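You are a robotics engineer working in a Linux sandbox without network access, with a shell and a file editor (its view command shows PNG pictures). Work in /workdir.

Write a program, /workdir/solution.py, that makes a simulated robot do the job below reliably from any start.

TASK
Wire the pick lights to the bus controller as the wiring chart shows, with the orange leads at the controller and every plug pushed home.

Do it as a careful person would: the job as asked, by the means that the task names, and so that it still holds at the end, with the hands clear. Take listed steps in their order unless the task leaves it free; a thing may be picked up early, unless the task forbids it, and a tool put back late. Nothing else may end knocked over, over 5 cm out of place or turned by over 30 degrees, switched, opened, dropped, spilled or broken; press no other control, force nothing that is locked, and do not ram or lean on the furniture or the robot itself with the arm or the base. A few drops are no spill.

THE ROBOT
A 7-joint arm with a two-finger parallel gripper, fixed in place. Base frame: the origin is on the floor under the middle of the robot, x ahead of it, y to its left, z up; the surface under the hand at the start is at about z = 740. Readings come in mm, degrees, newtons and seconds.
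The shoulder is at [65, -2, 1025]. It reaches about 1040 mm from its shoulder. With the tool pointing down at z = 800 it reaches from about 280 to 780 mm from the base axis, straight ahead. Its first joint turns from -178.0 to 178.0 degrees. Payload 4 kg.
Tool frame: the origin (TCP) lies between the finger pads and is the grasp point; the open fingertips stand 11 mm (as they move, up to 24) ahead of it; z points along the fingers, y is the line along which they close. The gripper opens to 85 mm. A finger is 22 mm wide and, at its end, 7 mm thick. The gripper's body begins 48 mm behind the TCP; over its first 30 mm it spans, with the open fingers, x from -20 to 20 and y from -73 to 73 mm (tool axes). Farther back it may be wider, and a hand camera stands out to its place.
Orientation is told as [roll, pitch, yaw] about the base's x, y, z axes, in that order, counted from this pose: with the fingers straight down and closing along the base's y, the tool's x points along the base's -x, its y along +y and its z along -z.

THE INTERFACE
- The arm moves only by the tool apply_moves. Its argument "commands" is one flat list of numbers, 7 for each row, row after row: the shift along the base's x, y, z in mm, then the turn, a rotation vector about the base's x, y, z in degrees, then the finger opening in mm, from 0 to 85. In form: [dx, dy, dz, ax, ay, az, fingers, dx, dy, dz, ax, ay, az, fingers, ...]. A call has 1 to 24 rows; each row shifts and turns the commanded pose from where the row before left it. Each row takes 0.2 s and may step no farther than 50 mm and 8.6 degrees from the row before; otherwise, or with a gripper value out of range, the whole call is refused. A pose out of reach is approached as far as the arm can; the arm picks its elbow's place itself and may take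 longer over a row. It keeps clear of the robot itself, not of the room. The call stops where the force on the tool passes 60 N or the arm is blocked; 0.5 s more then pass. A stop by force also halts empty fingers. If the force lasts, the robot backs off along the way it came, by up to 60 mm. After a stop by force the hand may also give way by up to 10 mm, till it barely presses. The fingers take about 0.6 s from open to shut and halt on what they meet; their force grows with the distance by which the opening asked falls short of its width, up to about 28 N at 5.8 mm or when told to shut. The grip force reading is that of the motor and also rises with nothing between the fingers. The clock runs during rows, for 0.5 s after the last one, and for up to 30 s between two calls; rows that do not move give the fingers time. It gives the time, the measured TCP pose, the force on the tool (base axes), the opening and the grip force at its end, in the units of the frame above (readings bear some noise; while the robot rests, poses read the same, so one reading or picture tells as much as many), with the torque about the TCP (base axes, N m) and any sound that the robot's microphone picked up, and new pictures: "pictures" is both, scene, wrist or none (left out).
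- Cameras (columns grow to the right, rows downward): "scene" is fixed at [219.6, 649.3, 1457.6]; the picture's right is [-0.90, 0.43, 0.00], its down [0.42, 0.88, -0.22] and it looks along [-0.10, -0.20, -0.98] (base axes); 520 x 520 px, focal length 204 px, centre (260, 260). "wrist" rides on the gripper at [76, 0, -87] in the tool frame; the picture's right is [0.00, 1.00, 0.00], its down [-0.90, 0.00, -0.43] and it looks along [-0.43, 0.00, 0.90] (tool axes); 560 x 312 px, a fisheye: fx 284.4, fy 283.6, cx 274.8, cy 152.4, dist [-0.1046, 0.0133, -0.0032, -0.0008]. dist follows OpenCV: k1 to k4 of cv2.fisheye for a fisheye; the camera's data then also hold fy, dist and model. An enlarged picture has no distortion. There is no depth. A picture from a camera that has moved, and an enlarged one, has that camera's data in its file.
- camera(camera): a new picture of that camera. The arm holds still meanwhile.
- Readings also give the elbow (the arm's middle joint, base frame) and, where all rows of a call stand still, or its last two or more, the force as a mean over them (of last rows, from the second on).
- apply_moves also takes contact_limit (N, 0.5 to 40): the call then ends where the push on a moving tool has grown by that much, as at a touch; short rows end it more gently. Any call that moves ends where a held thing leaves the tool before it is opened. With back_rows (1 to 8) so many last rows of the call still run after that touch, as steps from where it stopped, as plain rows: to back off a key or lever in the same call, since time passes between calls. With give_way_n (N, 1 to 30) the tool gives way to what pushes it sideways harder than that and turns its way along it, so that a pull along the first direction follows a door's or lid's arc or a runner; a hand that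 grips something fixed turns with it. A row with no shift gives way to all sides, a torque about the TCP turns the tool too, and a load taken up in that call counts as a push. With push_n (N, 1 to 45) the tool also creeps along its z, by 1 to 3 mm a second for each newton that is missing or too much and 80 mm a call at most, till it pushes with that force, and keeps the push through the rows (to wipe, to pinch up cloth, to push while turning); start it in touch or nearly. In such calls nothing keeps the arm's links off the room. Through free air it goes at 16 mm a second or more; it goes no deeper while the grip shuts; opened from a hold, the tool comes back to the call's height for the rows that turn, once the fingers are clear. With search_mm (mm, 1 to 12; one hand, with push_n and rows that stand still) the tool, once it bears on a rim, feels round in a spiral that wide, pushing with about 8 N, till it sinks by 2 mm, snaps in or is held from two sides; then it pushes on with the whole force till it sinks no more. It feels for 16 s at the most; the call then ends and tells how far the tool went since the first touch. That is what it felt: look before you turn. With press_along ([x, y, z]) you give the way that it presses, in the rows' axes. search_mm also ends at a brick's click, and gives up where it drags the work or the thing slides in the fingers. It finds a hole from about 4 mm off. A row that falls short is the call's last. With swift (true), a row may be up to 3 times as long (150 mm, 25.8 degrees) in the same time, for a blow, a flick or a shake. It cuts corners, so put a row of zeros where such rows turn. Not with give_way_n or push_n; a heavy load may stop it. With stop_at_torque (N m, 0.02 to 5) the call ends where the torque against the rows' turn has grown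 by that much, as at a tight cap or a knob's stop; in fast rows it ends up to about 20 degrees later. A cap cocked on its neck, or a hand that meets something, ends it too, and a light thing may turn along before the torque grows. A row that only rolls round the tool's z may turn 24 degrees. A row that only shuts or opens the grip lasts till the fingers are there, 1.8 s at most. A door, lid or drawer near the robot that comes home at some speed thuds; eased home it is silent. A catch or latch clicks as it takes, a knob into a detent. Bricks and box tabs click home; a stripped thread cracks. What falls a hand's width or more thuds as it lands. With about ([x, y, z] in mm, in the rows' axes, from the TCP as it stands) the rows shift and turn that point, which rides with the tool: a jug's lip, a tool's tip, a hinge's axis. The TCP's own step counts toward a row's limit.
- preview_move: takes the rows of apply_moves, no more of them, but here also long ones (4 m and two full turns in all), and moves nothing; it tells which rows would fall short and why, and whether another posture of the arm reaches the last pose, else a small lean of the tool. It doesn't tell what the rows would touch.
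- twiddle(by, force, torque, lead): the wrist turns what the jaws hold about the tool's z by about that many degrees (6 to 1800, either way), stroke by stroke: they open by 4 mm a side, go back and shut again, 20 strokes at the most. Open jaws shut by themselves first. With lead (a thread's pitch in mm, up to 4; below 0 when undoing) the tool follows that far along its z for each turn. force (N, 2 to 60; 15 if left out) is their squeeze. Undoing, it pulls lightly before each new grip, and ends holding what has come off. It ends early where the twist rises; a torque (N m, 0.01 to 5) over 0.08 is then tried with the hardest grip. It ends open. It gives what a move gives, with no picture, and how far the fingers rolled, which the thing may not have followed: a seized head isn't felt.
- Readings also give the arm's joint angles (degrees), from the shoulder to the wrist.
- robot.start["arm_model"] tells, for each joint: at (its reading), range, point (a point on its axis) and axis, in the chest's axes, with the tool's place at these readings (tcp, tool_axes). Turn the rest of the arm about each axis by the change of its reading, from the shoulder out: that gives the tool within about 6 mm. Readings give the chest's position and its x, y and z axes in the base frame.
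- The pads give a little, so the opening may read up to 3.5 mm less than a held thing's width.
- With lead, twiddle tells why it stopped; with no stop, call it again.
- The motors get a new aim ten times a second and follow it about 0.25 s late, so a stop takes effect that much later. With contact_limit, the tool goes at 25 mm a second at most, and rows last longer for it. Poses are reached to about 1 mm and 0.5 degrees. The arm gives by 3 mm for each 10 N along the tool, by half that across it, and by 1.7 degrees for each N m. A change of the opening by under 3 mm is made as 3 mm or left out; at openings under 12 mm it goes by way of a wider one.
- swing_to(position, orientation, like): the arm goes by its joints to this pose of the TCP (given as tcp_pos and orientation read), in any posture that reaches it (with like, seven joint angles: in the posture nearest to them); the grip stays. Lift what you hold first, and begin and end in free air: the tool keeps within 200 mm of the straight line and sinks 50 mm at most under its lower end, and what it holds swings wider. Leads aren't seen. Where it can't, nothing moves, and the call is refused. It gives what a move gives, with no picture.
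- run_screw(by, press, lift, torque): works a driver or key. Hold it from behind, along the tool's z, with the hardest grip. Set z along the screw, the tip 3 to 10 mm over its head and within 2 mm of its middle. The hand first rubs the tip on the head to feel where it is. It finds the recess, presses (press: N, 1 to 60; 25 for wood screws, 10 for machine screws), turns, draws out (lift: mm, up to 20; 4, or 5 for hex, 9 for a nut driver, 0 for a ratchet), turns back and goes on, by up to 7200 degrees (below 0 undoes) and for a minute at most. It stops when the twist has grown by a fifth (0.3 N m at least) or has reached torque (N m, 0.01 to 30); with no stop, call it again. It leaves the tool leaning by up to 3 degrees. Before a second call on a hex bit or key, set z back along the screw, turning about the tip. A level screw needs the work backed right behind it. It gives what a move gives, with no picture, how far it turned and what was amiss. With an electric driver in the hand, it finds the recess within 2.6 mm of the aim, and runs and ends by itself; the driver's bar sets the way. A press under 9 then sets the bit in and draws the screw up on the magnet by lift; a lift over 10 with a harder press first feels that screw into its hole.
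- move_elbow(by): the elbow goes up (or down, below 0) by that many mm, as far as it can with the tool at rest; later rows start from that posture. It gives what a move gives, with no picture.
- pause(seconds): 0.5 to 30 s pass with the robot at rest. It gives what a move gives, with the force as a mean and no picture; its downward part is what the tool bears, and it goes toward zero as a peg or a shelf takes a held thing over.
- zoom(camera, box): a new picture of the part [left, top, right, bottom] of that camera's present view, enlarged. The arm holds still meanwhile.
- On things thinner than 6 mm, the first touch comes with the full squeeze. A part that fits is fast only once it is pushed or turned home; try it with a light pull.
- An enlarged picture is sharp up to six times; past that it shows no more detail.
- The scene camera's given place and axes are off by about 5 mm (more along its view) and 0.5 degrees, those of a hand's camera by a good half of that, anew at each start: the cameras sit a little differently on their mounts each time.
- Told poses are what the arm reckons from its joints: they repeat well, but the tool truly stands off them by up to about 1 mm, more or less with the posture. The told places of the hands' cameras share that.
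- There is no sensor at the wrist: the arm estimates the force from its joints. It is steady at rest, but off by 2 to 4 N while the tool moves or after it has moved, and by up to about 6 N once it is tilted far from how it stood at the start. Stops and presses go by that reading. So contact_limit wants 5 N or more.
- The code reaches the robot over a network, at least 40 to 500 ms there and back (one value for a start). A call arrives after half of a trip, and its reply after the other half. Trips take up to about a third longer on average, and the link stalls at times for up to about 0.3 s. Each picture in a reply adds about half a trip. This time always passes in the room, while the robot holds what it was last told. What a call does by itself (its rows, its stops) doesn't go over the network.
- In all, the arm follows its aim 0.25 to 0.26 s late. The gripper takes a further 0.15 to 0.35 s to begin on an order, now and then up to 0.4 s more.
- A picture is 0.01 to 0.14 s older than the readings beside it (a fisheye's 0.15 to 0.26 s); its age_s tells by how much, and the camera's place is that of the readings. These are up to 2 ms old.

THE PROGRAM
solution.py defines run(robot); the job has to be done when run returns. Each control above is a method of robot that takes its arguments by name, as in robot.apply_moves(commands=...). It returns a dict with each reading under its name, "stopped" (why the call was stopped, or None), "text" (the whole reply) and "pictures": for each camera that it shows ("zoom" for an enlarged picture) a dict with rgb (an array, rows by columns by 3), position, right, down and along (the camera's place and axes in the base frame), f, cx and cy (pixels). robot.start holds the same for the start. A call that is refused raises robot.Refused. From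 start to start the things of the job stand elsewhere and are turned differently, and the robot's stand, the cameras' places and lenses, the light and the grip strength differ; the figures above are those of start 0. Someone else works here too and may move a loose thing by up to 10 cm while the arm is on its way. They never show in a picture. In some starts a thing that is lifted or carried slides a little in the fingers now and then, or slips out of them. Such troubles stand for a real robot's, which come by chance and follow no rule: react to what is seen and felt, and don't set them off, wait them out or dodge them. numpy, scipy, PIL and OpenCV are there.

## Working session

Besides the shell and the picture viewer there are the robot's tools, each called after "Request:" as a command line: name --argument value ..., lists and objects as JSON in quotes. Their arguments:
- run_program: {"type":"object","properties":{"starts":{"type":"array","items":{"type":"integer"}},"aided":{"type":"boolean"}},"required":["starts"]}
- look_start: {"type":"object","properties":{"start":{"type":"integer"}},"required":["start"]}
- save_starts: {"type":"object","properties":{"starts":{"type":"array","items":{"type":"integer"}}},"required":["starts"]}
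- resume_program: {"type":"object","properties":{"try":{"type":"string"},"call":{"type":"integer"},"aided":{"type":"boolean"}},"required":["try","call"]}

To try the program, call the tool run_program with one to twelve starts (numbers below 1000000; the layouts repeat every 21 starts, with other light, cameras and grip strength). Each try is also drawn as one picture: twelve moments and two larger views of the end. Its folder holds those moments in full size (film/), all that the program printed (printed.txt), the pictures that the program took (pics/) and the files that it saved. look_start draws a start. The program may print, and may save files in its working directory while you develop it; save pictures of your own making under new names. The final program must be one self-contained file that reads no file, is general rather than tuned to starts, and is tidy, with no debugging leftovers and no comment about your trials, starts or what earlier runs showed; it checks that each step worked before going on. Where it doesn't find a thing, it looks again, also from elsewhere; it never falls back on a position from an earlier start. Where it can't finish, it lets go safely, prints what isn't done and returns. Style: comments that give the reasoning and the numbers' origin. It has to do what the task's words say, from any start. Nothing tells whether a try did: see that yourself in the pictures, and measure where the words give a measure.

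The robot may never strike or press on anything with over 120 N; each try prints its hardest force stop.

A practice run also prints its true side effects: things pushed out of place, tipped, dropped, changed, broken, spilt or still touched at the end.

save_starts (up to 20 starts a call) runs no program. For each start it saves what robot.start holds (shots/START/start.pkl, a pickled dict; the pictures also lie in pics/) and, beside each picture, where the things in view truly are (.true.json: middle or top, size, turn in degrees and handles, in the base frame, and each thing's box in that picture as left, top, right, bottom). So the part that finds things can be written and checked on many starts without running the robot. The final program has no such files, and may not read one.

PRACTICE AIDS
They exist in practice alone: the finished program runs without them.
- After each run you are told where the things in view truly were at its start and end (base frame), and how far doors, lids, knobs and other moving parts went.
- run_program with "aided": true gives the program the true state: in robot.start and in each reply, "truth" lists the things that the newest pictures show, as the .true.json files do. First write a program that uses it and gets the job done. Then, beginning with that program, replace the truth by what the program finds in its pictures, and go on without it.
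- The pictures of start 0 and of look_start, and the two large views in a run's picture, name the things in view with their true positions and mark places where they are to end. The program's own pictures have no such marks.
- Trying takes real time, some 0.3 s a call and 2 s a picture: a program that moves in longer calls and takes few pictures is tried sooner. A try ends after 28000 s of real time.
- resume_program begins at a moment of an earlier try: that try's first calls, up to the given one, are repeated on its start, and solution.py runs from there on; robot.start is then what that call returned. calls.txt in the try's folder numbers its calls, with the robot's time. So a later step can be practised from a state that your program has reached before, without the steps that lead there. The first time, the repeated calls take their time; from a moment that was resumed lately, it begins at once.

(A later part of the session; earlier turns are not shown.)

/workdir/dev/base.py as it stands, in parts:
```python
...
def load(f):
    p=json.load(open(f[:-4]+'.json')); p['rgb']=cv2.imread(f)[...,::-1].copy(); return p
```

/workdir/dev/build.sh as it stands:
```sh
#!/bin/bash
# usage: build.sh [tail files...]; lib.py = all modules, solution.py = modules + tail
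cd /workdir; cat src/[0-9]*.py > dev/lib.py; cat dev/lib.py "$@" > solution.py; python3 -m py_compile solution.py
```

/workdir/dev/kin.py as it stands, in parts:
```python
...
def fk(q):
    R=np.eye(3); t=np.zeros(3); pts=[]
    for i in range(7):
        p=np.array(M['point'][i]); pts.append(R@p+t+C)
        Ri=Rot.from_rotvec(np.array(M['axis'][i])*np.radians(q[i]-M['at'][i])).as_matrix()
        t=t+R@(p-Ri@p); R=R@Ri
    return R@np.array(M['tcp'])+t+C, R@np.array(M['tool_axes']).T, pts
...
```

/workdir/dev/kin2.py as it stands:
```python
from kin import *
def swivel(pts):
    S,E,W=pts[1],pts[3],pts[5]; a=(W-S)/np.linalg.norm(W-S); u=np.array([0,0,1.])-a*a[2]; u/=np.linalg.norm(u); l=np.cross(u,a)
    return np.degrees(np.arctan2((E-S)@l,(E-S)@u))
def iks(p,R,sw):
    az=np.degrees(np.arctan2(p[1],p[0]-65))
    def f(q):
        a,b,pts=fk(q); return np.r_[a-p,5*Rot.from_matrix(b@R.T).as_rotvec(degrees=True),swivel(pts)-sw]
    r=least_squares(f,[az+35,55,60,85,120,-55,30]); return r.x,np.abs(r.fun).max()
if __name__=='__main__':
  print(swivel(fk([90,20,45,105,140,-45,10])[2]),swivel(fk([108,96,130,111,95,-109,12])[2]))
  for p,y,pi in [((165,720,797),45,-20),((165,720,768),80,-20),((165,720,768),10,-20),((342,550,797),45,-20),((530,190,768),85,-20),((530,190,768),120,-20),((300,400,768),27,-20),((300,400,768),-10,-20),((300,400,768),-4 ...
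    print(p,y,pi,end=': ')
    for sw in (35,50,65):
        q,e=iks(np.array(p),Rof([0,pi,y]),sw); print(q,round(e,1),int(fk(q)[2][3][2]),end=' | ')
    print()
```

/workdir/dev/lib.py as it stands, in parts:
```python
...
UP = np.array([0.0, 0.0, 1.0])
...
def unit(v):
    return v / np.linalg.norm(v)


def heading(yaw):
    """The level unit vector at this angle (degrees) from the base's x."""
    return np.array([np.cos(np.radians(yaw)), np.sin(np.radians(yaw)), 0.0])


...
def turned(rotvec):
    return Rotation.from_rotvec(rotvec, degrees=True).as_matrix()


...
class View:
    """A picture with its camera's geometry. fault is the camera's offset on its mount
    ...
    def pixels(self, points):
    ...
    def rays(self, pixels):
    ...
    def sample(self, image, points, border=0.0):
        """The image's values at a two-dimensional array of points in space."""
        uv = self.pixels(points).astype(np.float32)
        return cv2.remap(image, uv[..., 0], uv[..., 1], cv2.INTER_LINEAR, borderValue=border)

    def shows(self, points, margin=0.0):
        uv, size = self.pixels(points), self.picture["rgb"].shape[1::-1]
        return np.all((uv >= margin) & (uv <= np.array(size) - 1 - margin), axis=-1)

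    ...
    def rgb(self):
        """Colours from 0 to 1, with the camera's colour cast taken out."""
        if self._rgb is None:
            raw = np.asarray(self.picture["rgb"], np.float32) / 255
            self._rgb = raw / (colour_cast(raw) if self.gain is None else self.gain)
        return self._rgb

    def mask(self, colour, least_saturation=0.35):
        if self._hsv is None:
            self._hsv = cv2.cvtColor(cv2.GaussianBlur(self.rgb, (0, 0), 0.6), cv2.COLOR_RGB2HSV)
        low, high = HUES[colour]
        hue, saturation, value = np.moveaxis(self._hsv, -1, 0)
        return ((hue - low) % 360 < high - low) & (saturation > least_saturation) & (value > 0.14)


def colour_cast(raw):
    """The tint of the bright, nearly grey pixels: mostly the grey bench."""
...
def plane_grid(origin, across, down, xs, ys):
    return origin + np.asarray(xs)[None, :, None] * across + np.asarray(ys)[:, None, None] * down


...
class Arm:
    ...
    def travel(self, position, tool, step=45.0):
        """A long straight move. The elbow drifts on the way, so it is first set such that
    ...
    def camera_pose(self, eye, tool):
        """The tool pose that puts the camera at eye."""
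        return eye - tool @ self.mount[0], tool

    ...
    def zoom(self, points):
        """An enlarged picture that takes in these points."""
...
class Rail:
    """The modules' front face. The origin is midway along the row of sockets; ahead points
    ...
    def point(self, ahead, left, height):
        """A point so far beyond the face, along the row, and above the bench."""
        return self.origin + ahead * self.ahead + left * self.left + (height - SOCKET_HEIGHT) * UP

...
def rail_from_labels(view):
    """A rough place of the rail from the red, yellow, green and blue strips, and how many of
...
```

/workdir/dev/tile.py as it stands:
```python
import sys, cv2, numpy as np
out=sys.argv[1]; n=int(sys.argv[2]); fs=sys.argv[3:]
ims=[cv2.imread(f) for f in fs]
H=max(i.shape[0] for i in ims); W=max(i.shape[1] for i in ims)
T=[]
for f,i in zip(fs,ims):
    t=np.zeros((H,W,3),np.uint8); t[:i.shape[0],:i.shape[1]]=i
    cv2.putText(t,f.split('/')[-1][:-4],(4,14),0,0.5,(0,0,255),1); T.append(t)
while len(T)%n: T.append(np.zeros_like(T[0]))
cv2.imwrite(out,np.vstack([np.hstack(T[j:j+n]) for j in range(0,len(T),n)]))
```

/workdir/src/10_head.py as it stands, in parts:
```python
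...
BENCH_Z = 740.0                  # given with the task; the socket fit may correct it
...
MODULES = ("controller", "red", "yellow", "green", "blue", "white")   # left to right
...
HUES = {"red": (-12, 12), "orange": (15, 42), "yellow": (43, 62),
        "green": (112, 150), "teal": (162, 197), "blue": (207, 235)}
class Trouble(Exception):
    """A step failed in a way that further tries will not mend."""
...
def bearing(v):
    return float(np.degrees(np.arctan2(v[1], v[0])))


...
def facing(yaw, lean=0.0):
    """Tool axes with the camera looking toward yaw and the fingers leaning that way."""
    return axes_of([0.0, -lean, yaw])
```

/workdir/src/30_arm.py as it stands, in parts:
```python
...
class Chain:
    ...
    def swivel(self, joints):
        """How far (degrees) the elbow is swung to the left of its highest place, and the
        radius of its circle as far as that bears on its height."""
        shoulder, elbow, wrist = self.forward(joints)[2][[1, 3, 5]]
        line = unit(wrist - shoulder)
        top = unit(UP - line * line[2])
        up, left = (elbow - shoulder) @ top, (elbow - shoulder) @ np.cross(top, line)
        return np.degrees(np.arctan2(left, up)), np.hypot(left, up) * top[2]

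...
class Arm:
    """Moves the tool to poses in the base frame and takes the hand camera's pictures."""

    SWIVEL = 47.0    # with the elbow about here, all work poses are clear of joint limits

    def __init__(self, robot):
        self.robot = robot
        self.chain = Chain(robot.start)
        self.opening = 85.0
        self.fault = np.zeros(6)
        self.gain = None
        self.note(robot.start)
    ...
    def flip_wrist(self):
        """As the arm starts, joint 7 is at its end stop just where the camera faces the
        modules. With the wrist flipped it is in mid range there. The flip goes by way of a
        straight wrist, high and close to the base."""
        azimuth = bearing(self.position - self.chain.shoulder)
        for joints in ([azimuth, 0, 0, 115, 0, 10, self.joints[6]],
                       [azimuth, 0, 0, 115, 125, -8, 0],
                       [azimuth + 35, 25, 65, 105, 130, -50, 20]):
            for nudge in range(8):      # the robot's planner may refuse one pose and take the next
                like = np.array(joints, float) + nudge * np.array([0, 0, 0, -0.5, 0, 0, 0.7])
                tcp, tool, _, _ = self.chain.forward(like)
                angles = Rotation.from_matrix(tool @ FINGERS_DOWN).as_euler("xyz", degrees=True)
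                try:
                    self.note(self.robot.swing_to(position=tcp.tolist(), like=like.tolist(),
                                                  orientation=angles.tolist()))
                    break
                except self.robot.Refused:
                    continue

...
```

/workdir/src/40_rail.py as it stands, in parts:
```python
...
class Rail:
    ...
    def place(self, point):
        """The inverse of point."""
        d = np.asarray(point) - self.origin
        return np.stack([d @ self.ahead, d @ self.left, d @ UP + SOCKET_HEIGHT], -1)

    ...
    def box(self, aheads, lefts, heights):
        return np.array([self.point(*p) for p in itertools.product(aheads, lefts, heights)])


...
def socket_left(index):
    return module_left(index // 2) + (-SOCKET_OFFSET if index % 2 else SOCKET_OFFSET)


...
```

```bash
cd /workdir/dev; python3 - <<'E'
from kin2 import *
S=[pickle.load(open(f'../shots/{i}/start.pkl','rb'))['pictures'] for i in range(20)]
print('flange',tri([(S[3]['scene'],(287,222)),(S[3]['wrist'],(105,60))]))
print('flange',tri([(S[0]['scene'],(272,172)),(S[6]['scene'],(60,388))]))
print('head',tri([(S[5]['scene'],(128,112)),(S[6]['scene'],(18,85)),(S[8]['scene'],(38,62))]))
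print(fk([84,14,23,100,176,-40,-17])[2][3],fk([105,25,65,105,130,-50,20])[2][3],fk([104,42,86,73,137,-100,16])[2][3])
def iks2(p,R,sw):
    az=np.degrees(np.arctan2(p[1],p[0]-65))
    def f(q):
        a,b,pts=fk(q); return np.r_[a-p,5*Rot.from_matrix(b@R.T).as_rotvec(degrees=True),swivel(pts)-sw]
    r=least_squares(f,[az-35,55,-60,85,-120,-55,-30]); return r.x,np.abs(r.fun).max()
for p,y,pi in [((165,720,797),45,-20),((165,720,768),80,-20),((165,720,768),10,-20),((165,620,768),-20,-20),((342,550,797),45,-20),((530,190,768),85,-20),((530,190,768),120,-20),((300,400,768),27,-20),((300,400,768),-10,-20),((300,400,768),80,-20),((380,270,768),60,-20),((250,300,768),0,-20),((250,300,768),90,-20),((300,400,1100),45,0),((310,470,1130),45,-52),((300,400,900),45,-30),((510,-350,768),0,-20),((510,-350,768),40,-20),((780,70,768),40,-20)]:
    print(p,y,pi,end=': ')
    for sw in (-35,-50):
        q,e=iks2(np.array(p),Rof([0,pi,y]),sw); print(q,round(e,1),fk(q)[2][3],end=' | ')
    print()
E
```

```text
flange [-43. 207. 758.]
flange [-65. 184. 726.]
head [ -13.  164. 1538.]
[  77.  103. 1432.] [  21.  179. 1404.] [   2.  281. 1333.]
(165, 720, 797) 45 -20: [  73.   66.  -38.   56. -123.  -60.  -70.] 0.0 [ 176.  364. 1200.] | [  69.   71.  -53.   55. -108.  -67.  -74.] 0.0 [ 209.  366. 1170.] | 
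(165, 720, 768) 80 -20: [  66.   66.  -38.   64. -129.  -45.  -32.] 0.0 [ 221.  346. 1202.] | [  61.   71.  -53.   64. -113.  -52.  -38.] 0.0 [ 258.  343. 1168.] | 
(165, 720, 768) 10 -20: [  82.   76.  -34.   34. -125.  -77.  -96.] 0.0 [ 123.  402. 1131.] | [  79.   79.  -50.   33. -110.  -82.  -98.] 0.0 [ 143.  403. 1112.] | 
(165, 620, 768) -20 -20: [  76.   69.  -37.   53. -127.  -80. -132.] 0.0 [ 158.  380. 1177.] | [  72.   74.  -52.   53. -113.  -87. -136.] 0.0 [ 189.  381. 1148.] | 
(342, 550, 797) 45 -20: [  42.   55.  -43.   90. -112.  -45.  -71.] 0.0 [ 318.  224. 1270.] | [  36.   62.  -59.   89. -100.  -56.  -76.] 0.0 [ 364.  210. 1226.] | 
(530, 190, 768) 85 -20: [ -16.   55.  -44.  101. -150.  -31.   48.] 0.0 [ 385. -102. 1272.] | [ -23.   63.  -59.  101. -128.  -39.   31.] 0.0 [ 398. -153. 1224.] | 
(530, 190, 768) 120 -20: [ -12.   59.  -41.   87. -160.  -50.   92.] 0.0 [ 407.  -81. 1248.] | [ -18.   65.  -56.   87. -143.  -55.   79.] 0.0 [ 419. -126. 1205.] | 
(300, 400, 768) 27 -20: [  36.   50.  -47.  118.  -91.  -46. -118.] 0.0 [ 324.  183. 1296.] | [  29.   59.  -61.  118.  -86.  -60. -118.] 0.0 [ 379.  166. 1243.] | 
(300, 400, 768) -10 -20: [  44.   53.  -45.  107. -108.  -58. -140.] 0.0 [ 306.  225. 1281.] | [  37.   61.  -60.  107. -100.  -71. -144.] 0.0 [ 359.  212. 1231.] | 
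(300, 400, 768) 80 -20: [ 21.  50. -47. 120. -91. -24. -55.] 0.0 [ 360.  109. 1299.] | [ 14.  59. -62. 120. -87. -39. -55.] 0.0 [ 410.   78. 1245.] | 
(380, 270, 768) 60 -20: [ -0.  48. -48. 129. -77. -25. -71.] 0.0 [ 371.   -8. 1308.] | [ -7.  58. -63. 129. -79. -40. -66.] 0.0 [ 409.  -55. 1253.] | 
(250, 300, 768) 0 -20: [  40.   48.  -49.  131.  -94.  -54. -156.] 0.0 [ 301.  194. 1310.] | [  33.   58.  -63.  131.  -92.  -68. -157.] 0.0 [ 361.  184. 1255.] | 
(250, 300, 768) 90 -20: [ 11.  47. -49. 138. -66. -22. -68.] 0.0 [ 361.   49. 1315.] | [  3.  57. -64. 138. -74. -36. -58.] 0.0 [ 409.   12. 1260.] | 
(300, 400, 1100) 45 0: [  27.   31.  -59.   69. -153.  -94.  -36.] 0.0 [ 254.   90. 1387.] | [  23.   38.  -76.   69. -143.  -98.  -44.] 0.0 [ 299.   90. 1359.] | 
(310, 470, 1130) 45 -52: [  8.  26. -92. 109. -98. -59. -87.] 0.0 [ 236.   12. 1407.] | [  11.   36. -100.  109.  -91.  -72.  -89.] 0.0 [ 299.   32. 1370.] | 
(300, 400, 900) 45 -30: [ 20.  35. -65. 124. -95. -45. -97.] 0.0 [ 287.   71. 1372.] | [ 15.  46. -79. 124. -90. -59. -98.] 0.0 [ 350.   68. 1322.] | 
(510, -350, 768) 0 -20: [ -71.   56.  -43.   96. -135.  -28.    9.] 0.0 [ 167. -329. 1264.] | [ -77.   63.  -58.   96. -116.  -39.   -4.] 0.0 [ 133. -367. 1217.] | 
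(510, -350, 768) 40 -20: [ -69.   60.  -40.   81. -160.  -46.   73.] 0.0 [ 181. -343. 1237.] | [ -75.   67.  -56.   81. -141.  -52.   60.] 0.0 [ 149. -374. 1196.] | 
(780, 70, 768) 40 -20: [ -14.   67.  -37.   59. -151.  -46.   25.] 0.0 [ 433. -102. 1190.] | [ -19.   72.  -53.   58. -132.  -51.   16.] 0.0 [ 435. -136. 1158.] | 
```

```bash
cd /workdir; python3 - <<'E'
import re
s=open('src/30_arm.py').read()
s=s.replace("swung to the left of its highest place","swung to the right of its highest place")
s=s.replace("""        up, left = (elbow - shoulder) @ top, (elbow - shoulder) @ np.cross(top, line)
        return np.degrees(np.arctan2(left, up)), np.hypot(left, up) * top[2]""","""        up, right = (elbow - shoulder) @ top, (elbow - shoulder) @ np.cross(line, top)
        return np.degrees(np.arctan2(right, up)), np.hypot(right, up) * top[2]""")
s=s.replace("""    SWIVEL = 47.0    # with the elbow about here, all work poses are clear of joint limits""","""    # With the elbow swung out this far (degrees), all work poses are clear of the joints' limits.
    # It goes to the right, as the robot's mast stands on the left.
    SWIVEL = 47.0""")
s=s.replace("azimuth = bearing(self.position - self.chain.shoulder)\n","azimuth = min(bearing(self.position - self.chain.shoulder), 50)\n")
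s=s.replace("[azimuth, 0, 0, 115, 125, -8, 0]","[azimuth, 0, 0, 115, -115, -8, 0]").replace("[azimuth + 35, 25, 65, 105, 130, -50, 20]","[azimuth - 35, 32, -75, 105, -115, -55, -40]")
open('src/30_arm.py','w').write(s)
E
ls runs/010_start8/pics/*zoom.png; python3 dev/tile.py v/a.png 3 $(ls runs/010_start8/pics/*zoom.png | sed -n '1,3p;5,6p;9,12p')
```

```text
runs/010_start8/pics/011_zoom.png
runs/010_start8/pics/014_zoom.png
runs/010_start8/pics/018_zoom.png
runs/010_start8/pics/022_zoom.png
runs/010_start8/pics/024_zoom.png
runs/010_start8/pics/026_zoom.png
runs/010_start8/pics/029_zoom.png
runs/010_start8/pics/031_zoom.png
runs/010_start8/pics/034_zoom.png
runs/010_start8/pics/037_zoom.png
runs/010_start8/pics/038_zoom.png
runs/010_start8/pics/039_zoom.png
```

View /workdir/v/a.png

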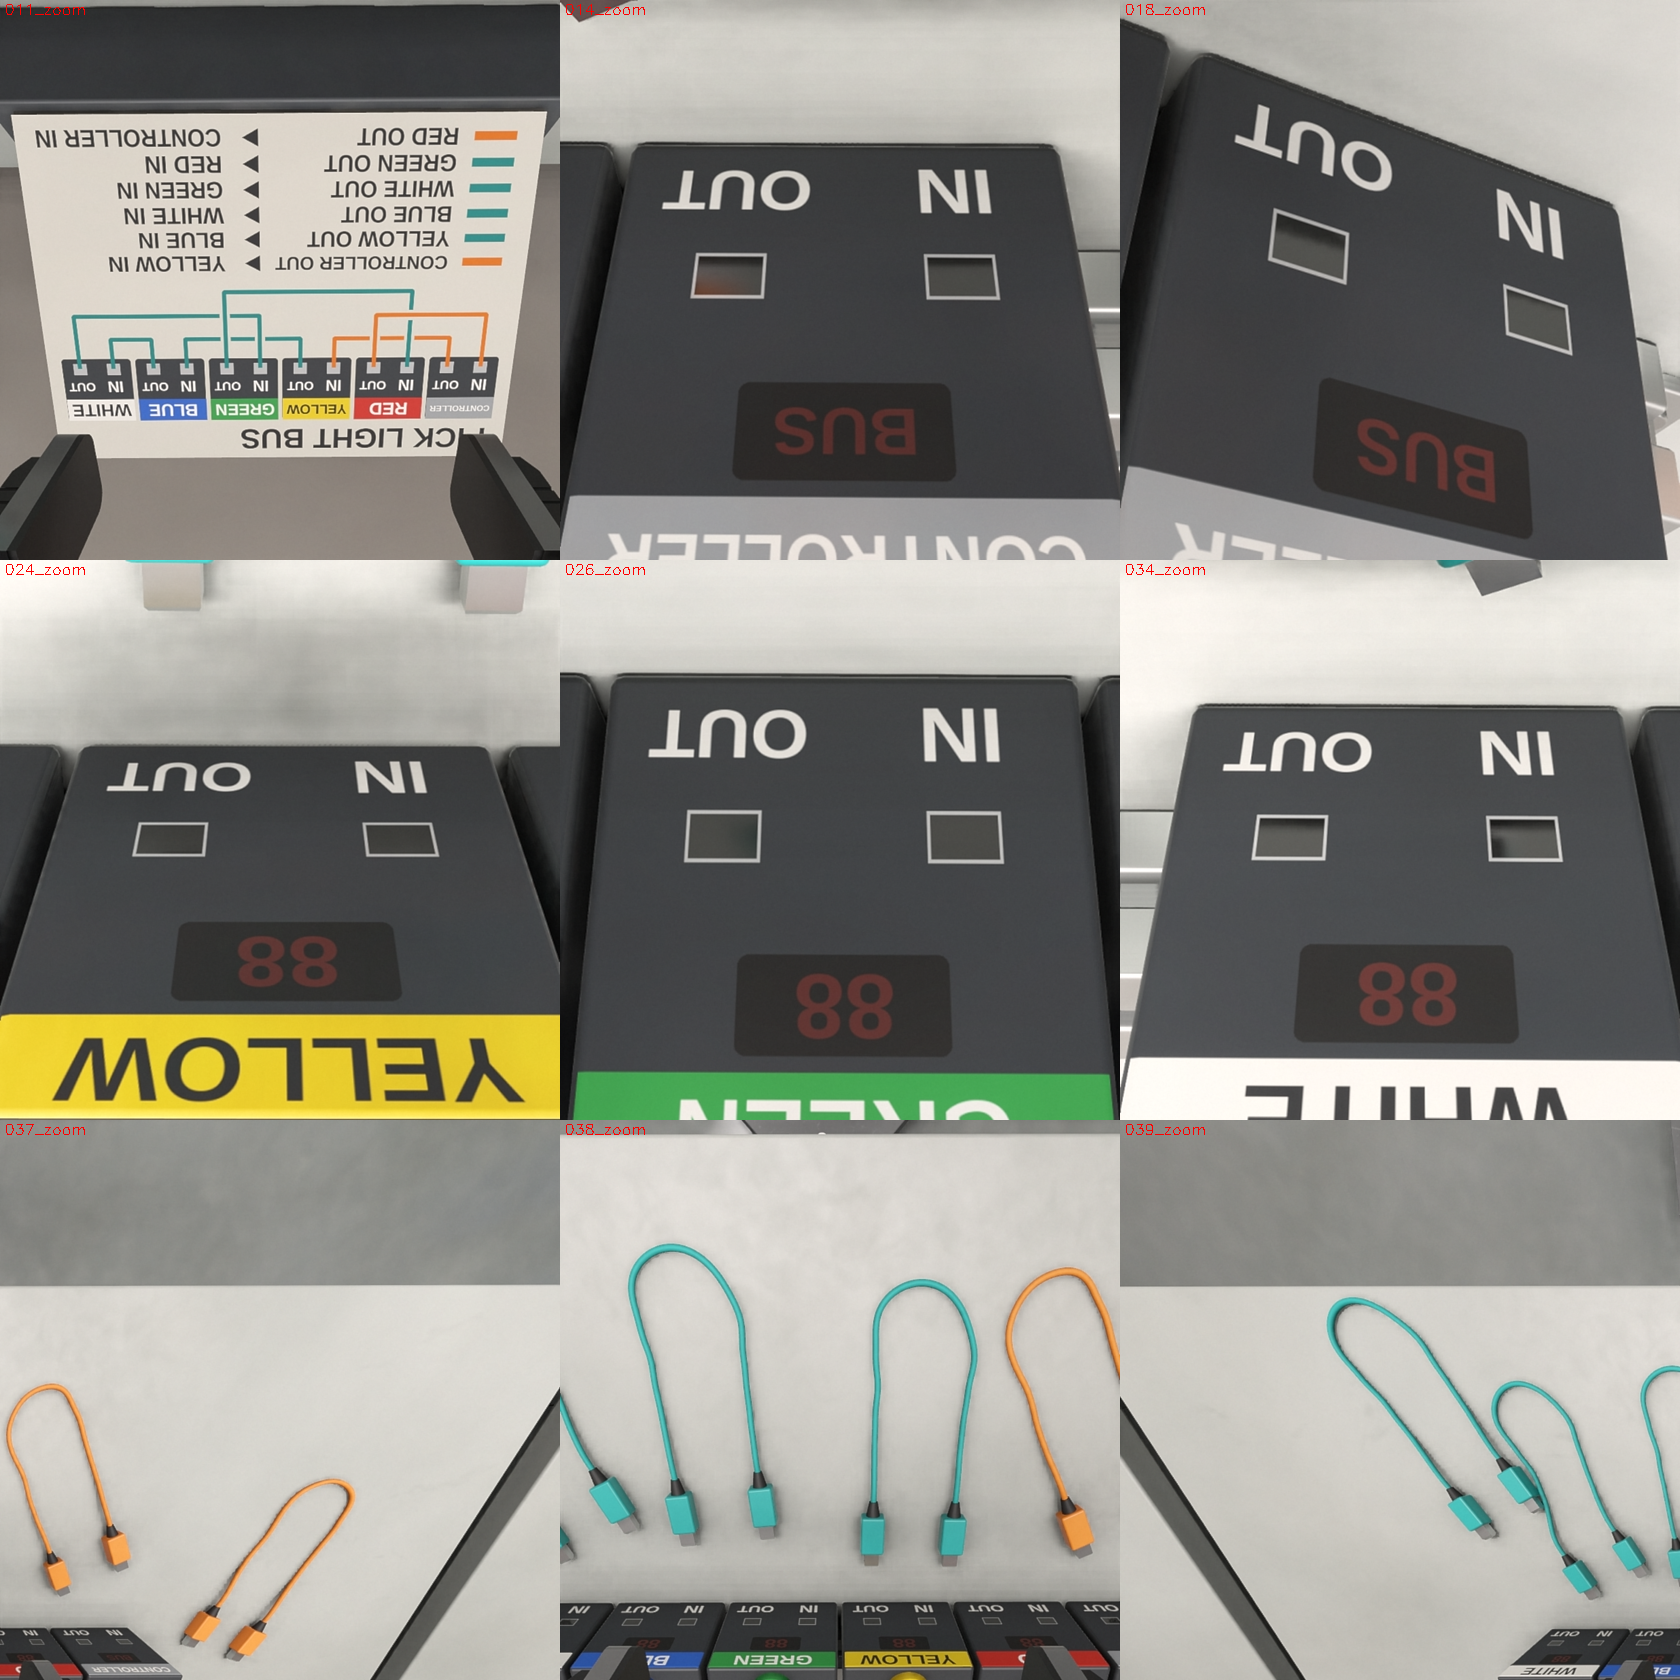

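```bash
cd /workdir; dev/build.sh dev/run_gather.py; cd dev; python3 - <<'E'
from lib import *
import pickle
ims=[]
def chart(v,rail,s=1.3):
    slope=rail.ahead*0.5+UP*0.866
    g=plane_grid(rail.point(145,0,101),-rail.left,slope,np.arange(-230,230,1/s),np.arange(310,-20,-1/s))
    return v.sample(v.picture['rgb'],g)
for i in (8,11,17):
    log,o,y,g=pickle.load(open(f'../runs/010_start{i}/log.pkl','rb'))
    ims.append(chart(View(log[0][1]),Rail(o,y)))
top=np.hstack(ims)
ims=[]
for i in (1,2,3,4,5,6,7,9,10,12,13,14,15,16,18,19):
    s=pickle.load(open(f'../shots/{i}/start.pkl','rb'))['pictures']
    r,k=rail_from_labels(View(s['wrist'])); r=Rail(r.origin-12*r.ahead,45 if r.yaw>20 else 0)
    im=chart(View(s['scene']),r,0.48); cv2.putText(im,str(i),(0,15),0,.6,(255,0,0),2); ims.append(im)
b=np.vstack([np.hstack(ims[:8]),np.hstack(ims[8:])]); b=cv2.resize(b,(top.shape[1],b.shape[0]))
cv2.imwrite('../v/a.png',np.vstack([top,b])[...,::-1])
E
```

```text
(no output)
```

View /workdir/v/a.png

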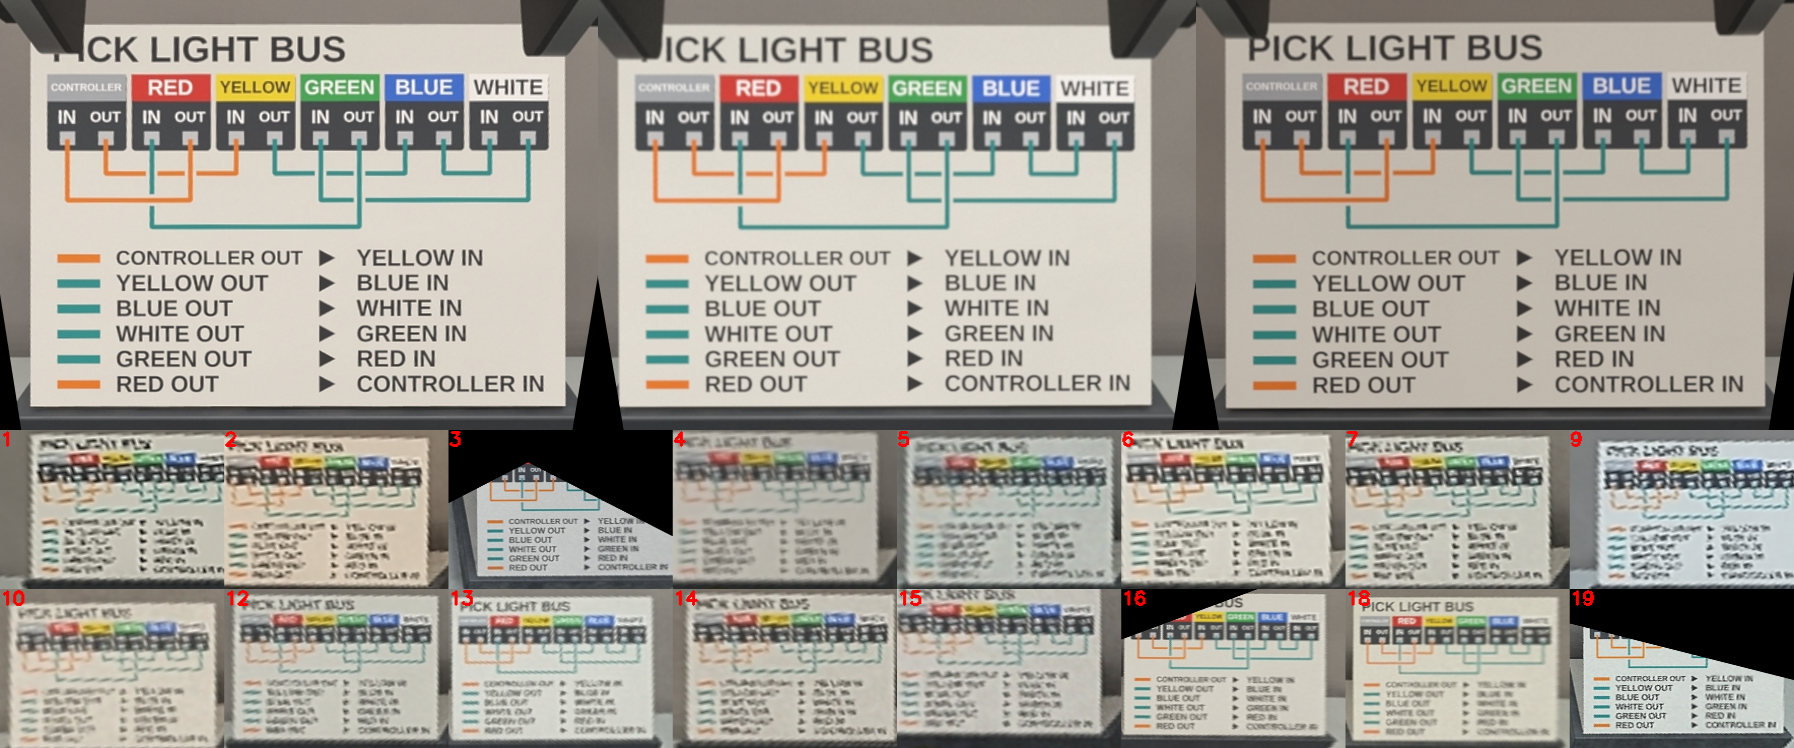

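```bash
cd /workdir; cat >> src/40_rail.py <<'E'

def find_rim(view, rail, socket, reach):
    """The pixel of a socket's middle, found by its thin pale rim within reach mm of where it
    is expected, or None. The face is first drawn straight on, at 8 pixels to the mm."""
    scale, half = 8, np.array([6.75, 5.25])         # the rim's line is 13.5 by 10.5 mm
    xs, ys = (np.arange(-int(h * scale), int(h * scale) + 1) / scale for h in half + reach + 1)
    middle = rail.socket(socket)
    if not view.shows(plane_grid(middle, rail.left, UP, xs[[0, -1]] / 2, ys[[0, -1]] / 2)).all():
        return None
    face = view.sample(view.rgb.min(2), plane_grid(middle, rail.left, UP, xs, ys))
    lines = cv2.morphologyEx(face, cv2.MORPH_TOPHAT, np.ones((15, 15), np.uint8))
    lines = cv2.GaussianBlur(np.minimum(lines, 0.4), (0, 0), 2.0)
    w, h = np.round(half * scale).astype(int)
    level, upright = cv2.blur(lines, (2 * w - 7, 1)), cv2.blur(lines, (1, 2 * h - 7))
    sides = np.array([level[:-2 * h, w:-w], level[2 * h:, w:-w],
                      upright[h:-h, :-2 * w], upright[h:-h, 2 * w:]])
    score = np.sqrt(np.maximum(sides, 0)).sum(0) + 4 * np.sqrt(np.maximum(sides.min(0), 0))
    row, col = np.unravel_index(score.argmax(), score.shape)
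    if sides[:, row, col].min() < 0.035:
        return None
    row, col = ndimage.center_of_mass(np.maximum(score - 0.95 * score.max(), 0))
    return view.pixels(middle + (xs[w] + col / scale) * rail.left + (ys[h] + row / scale) * UP)


def fit_rail(sightings, rail):
    """The rail's pose and the camera's offset on its mount that best explain the sightings
    (picture, socket, pixel), and each sighting's miss in mm."""
    def build(x):
        return Rail(rail.origin + x[:3], rail.yaw + x[3]), x[4:]

    def misses(x):
        trial, fault = build(x)
        out = []
        for picture, socket, pixel in sightings:
            view, point = View(picture, fault), trial.socket(socket)
            out.append(np.cross(view.rays(pixel), point - view.origin))
        return np.array(out)

    def residuals(x):
        # The arm's poses are good to about 0.5 mm, the mount to about 2 mm and 0.3 degrees.
        return np.r_[misses(x).ravel() / 0.5, x[4:7] / 2.0, x[7:] / 0.3,
                     (build(x)[0].bench - BENCH_Z) / BENCH_DOUBT]

    x = least_squares(residuals, np.zeros(10), loss="soft_l1", f_scale=2.0).x
    return *build(x), np.linalg.norm(misses(x), axis=1)

E
cat > src/50_chart.py <<'E'

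# ---------------------------------------------------------------- the chart

def read_diagram(view, rail):
    """The chart's connections as (OUT socket, IN socket, colour), or None.

    The diagram shows the modules in a row, and each lead as a line that goes down from one
    socket, across, and up to the other. Its coloured headings give its place and scale;
    lengths below are in units of the headings' pitch."""
    slope = 0.5 * rail.ahead + 0.866 * UP           # the board leans back by 30 degrees
    grid = plane_grid(rail.point(145, 0, 101), -rail.left, slope,
                      np.arange(-260, 260, 0.5), np.arange(330, -30, -0.5))
    flat = {c: view.sample(view.mask(c, 0.3).astype(np.float32), grid) for c in HUES}
    headings = []
    for colour in MODULES[1:5]:
        solid = cv2.morphologyEx((flat[colour] > 0.5).astype(np.uint8), cv2.MORPH_CLOSE,
                                 np.ones((9, 9), np.uint8))
        count, _, stats, _ = cv2.connectedComponentsWithStats(solid)
        if count < 2:
            return None
        x, y, w, h, _ = stats[1 + stats[1:, 4].argmax()]
        headings.append([x + (w - 1) / 2, y + (h - 1) / 2])
    across, origin = np.polyfit(range(1, 5), headings, 1)
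    if np.abs(origin + np.outer(range(1, 5), across) - headings).max() > 0.08 * abs(across[0]):
        return None
    down = np.array([-across[1], across[0]])
    step, top = 0.01, 0.8                           # the lines leave the modules at 0.76
    xs, ys = np.arange(-0.5, 5.5, step), np.arange(top, 3.2, step)
    uv = (origin + xs[None, :, None] * across + ys[:, None, None] * down).astype(np.float32)
    columns = [int(round((s // 2 + (0.226 if s % 2 else -0.226) + 0.5) / step)) for s in range(12)]
    scores = np.zeros((2, 6, 6))
    for k, colour in enumerate(("orange", "teal")):
        ink = cv2.remap(flat[colour], uv[..., 0], uv[..., 1], cv2.INTER_LINEAR)
        upright, level = cv2.dilate(ink, np.ones((1, 13))), cv2.dilate(ink, np.ones((5, 1)))
        for source, target in itertools.permutations(range(6), 2):
            a, b = sorted((columns[2 * source + 1], columns[2 * target]))
            for y in range(10, len(ys) - 30):
                drawn = min(upright[:y, a].mean(), upright[:y, b].mean(), level[y, a:b].mean())
                # a line that only passes this level goes on below it
                beyond = max(upright[y + 8:y + 22, c].mean() for c in (a, b))
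                scores[k, source, target] = max(scores[k, source, target], drawn - beyond)
    sources, targets = linear_sum_assignment(-scores.max(0))
    if scores.max(0)[sources, targets].min() < 0.5:
        return None
    links = [(2 * int(s) + 1, 2 * int(t), ("orange", "teal")[scores[:, s, t].argmax()])
             for s, t in zip(sources, targets)]
    at_controller = all((colour == "orange") == (min(a, b) < 2) for a, b, colour in links)
    return links if at_controller else None


def read_chart(arm, rail):
    corners = np.r_[rail.box([145], [-215, 215], [100]), rail.box([285], [-215, 215], [345])]
    for back, left, height in ((200, 0, 365), (170, 40, 340), (240, -40, 380), (200, 0, 300)):
        arm.travel(*arm.camera_pose(rail.point(-back, left, height), facing(rail.yaw, 54)))
        links = read_diagram(arm.zoom(corners), rail)
        if links:
            return links
    raise Trouble("the chart could not be read")

E
sed -i 's/^BENCH_Z = .*/BENCH_Z = 740.0                  # given with the task; the fit of the sockets may correct it\nBENCH_DOUBT = 0.5/' src/10_head.py
dev/build.sh dev/run_gather.py; cd dev; python3 - <<'E'
import lib
from lib import *
import pickle,time
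np.set_printoptions(precision=2,suppress=True,linewidth=200)
for i in (8,11,17,0):
    log,o,y,g=pickle.load(open(f'../runs/010_start{i}/log.pkl','rb')); rail=Rail(o,y)
    t=time.time(); print(i,read_diagram(View(log[0][1],gain=g),rail),time.time()-t)
    S=[]
    for tag,p,*_ in log:
        if tag.startswith('sock'):
            v=View(p,gain=g)
            for s in range(12):
                uv=find_rim(v,rail,s,10)
                if uv is not None: S.append((p,s,uv))
    for d in (0.5,50):
        lib.BENCH_DOUBT=d; t=time.time()
        r,f,m=fit_rail(S,rail); print(len(S),r.origin,round(r.yaw,2),f,m,round(time.time()-t,1))
    if i==0: print(r.place([348,556,776]),socket_left(5))
    print(g,[colour_cast(p['rgb']/255.) for t,p,*_ in log if t in('top','survey','chart')])
E
```

```text
8 [(1, 4, 'orange'), (3, 0, 'orange'), (5, 8, 'teal'), (7, 2, 'teal'), (9, 10, 'teal'), (11, 6, 'teal')] 0.5599637031555176
16 [484.36 512.5  776.  ] 45.03 [ 0.51  1.22 -1.54 -0.07  0.04 -0.  ] [0.06 0.08 0.3  0.24 0.16 0.13 0.19 0.16 0.38 0.4  0.15 0.14 0.12 0.11 0.29 0.32] 0.1
16 [484.36 512.5  775.99] 45.03 [ 0.51  1.22 -1.53 -0.07  0.04 -0.  ] [0.06 0.08 0.3  0.24 0.16 0.13 0.19 0.16 0.38 0.41 0.15 0.14 0.12 0.11 0.29 0.32] 0.1
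[1.02 1.01 0.98] [array([1.04, 1.  , 0.95], dtype=float32), array([1.02, 1.01, 0.97], dtype=float32), array([1.02, 1.01, 0.98], dtype=float32), array([1.02, 1.01, 0.97], dtype=float32), array([1.02, 1.01, 0.97], dtype=float32)]
11 [(1, 4, 'orange'), (3, 0, 'orange'), (5, 8, 'teal'), (7, 2, 'teal'), (9, 10, 'teal'), (11, 6, 'teal')] 0.49521398544311523
15 [704.22 -29.76 775.98] -0.06 [-1.89  2.85  0.78 -0.15 -0.16 -0.02] [0.09 0.13 0.28 0.43 0.15 0.24 0.2  0.08 0.1  0.08 0.33 0.14 0.15 0.12 0.2 ] 0.1
15 [704.21 -29.76 775.82] -0.06 [-1.89  2.74  0.83 -0.15 -0.16 -0.02] [0.08 0.14 0.28 0.43 0.17 0.24 0.22 0.1  0.12 0.09 0.33 0.14 0.16 0.12 0.2 ] 0.1
[1.01 1.01 0.98] [array([1.03, 1.01, 0.96], dtype=float32), array([1.01, 1.01, 0.98], dtype=float32), array([1.01, 1.01, 0.98], dtype=float32), array([1.01, 1.01, 0.98], dtype=float32), array([1.01, 1.01, 0.98], dtype=float32)]
17 [(1, 4, 'orange'), (3, 0, 'orange'), (5, 8, 'teal'), (7, 2, 'teal'), (9, 10, 'teal'), (11, 6, 'teal')] 0.4769260883331299
16 [660.32 265.1  776.15] 45.0 [-0.47 -0.9  -1.03  0.   -0.04  0.05] [0.73 0.83 0.21 0.16 0.43 0.43 0.63 0.53 0.12 0.11 0.25 0.26 0.1  0.26 0.3  0.29] 0.1
16 [660.39 265.13 777.09] 44.99 [-0.48 -0.33 -1.33 -0.05 -0.04  0.05] [0.7  0.81 0.23 0.13 0.46 0.44 0.55 0.37 0.23 0.21 0.25 0.31 0.1  0.26 0.33 0.28] 0.1
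[1.02 1.01 0.97] [array([1.05, 1.  , 0.94], dtype=float32), array([1.03, 1.01, 0.97], dtype=float32), array([1.02, 1.01, 0.97], dtype=float32), array([1.03, 1.01, 0.97], dtype=float32), array([1.03, 1.01, 0.97], dtype=float32)]
0 None 0.49600863456726074
16 [377.02 548.47 776.09] 45.06 [ 1.99 -0.17  4.1  -0.07 -0.26 -0.13] [0.13 0.13 0.07 0.18 0.09 0.06 0.3  0.29 0.24 0.23 0.08 0.11 0.2  0.13 0.22 0.21] 0.1
16 [377.06 548.48 776.61] 45.06 [ 1.92  0.18  3.86 -0.09 -0.25 -0.13] [0.12 0.12 0.05 0.15 0.12 0.04 0.28 0.34 0.29 0.28 0.08 0.09 0.22 0.13 0.21 0.22] 0.1
[-15.21  25.88  35.39] 27.0
[1.02 1.01 0.97] [array([1.04, 1.01, 0.95], dtype=float32), array([1.02, 1.01, 0.97], dtype=float32), array([1.02, 1.01, 0.97], dtype=float32), array([1.02, 1.01, 0.97], dtype=float32), array([1.02, 1.01, 0.97], dtype=float32)]
```

```bash
cd /workdir; cat > src/60_plug.py <<'E'

# ---------------------------------------------------------------- a plug and its pose

# A plug in its own axes (x to the tip, y across, z up; origin in the middle of the body), in mm.
BODY = np.array([16.0, 9.5, 8.0])    # half sizes
ROUNDING = 1.5                       # of the body's edges
TIP = np.array([29.0, 6.0, 4.5])     # its end, half width and half height
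BOOT = ((-16.0, 5.8), (-28.0, 3.5))  # the black cone behind the body: place and radius
SIGNS = np.array(list(itertools.product((-1, 1), repeat=3)), float)
CIRCLE = np.array([[0, np.cos(a), np.sin(a)] for a in np.arange(16) * np.pi / 8])
BALL = np.array([unit(np.array(d, float)) for d in itertools.product((-1, 0, 1), repeat=3) if any(d)])
SHAPES = {
    "body": (SIGNS[:, None] * (BODY - ROUNDING) + ROUNDING * BALL).reshape(-1, 3),
    "boot": np.concatenate([[x, 0, 0] + r * CIRCLE for x, r in BOOT]),
    "tip": np.array([[TIP[0] if s[0] > 0 else BODY[0], *(s[1:] * TIP[1:])] for s in SIGNS]),
}


class Plug:
    def __init__(self, colour, centre, axes):
        self.colour, self.centre, self.axes = colour, np.array(centre, float), axes

    @classmethod
    def lying(cls, colour, centre, yaw):
        return cls(colour, centre, turned(yaw * UP))

    @property
    def yaw(self):
        return bearing(self.axes[:, 0])

    def points(self, local):
        return self.centre + np.asarray(local, float) @ self.axes.T

    def moved(self, change):
        """Shifted (mm) and turned (degrees) in its own axes."""
        return Plug(self.colour, self.points(change[:3]), self.axes @ turned(change[3:]))

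    def outline(self, view, part):
        """The corners of a part's outline in a picture: in the plug's axes, and as pixels."""
        uv = view.pixels(self.points(SHAPES[part])).astype(np.float32)
        order = cv2.convexHull(uv, returnPoints=False).ravel()
        return SHAPES[part][order], uv[order]

E
dev/build.sh dev/run_gather.py; cd dev; python3 - <<'E'
from lib import *
from base import load
f=np.array([1.99,-0.17,4.1,-0.07,-0.26,-0.13]); ims=[]
for fn,c,y in (('003_start0/pics/011',(311,533,748),27),('004_start0/pics/003',(311,533,748),27),('003_start0/pics/007',(311,533,748),27)):
    v=View(load(f'../runs/{fn}_zoom.png'),f); p=Plug.lying('teal',np.array(c)-0.5*heading(y),y)
    im=cv2.resize(v.picture['rgb'],None,fx=2,fy=2,interpolation=cv2.INTER_CUBIC)
    for part in SHAPES: cv2.polylines(im,[np.round((p.outline(v,part)[1]*2+0.5)*16).astype(np.int32)],True,(255,0,0),1,cv2.LINE_AA,4)
    u=(v.pixels(p.centre)*2).astype(int); im=np.pad(im,((400,400),(400,400),(0,0)))
    ims.append(im[u[1]+50:u[1]+750,u[0]+180:u[0]+620])
cv2.imwrite('../v/a.png',np.hstack(ims)[...,::-1])
E
```

```text
(no output)
```

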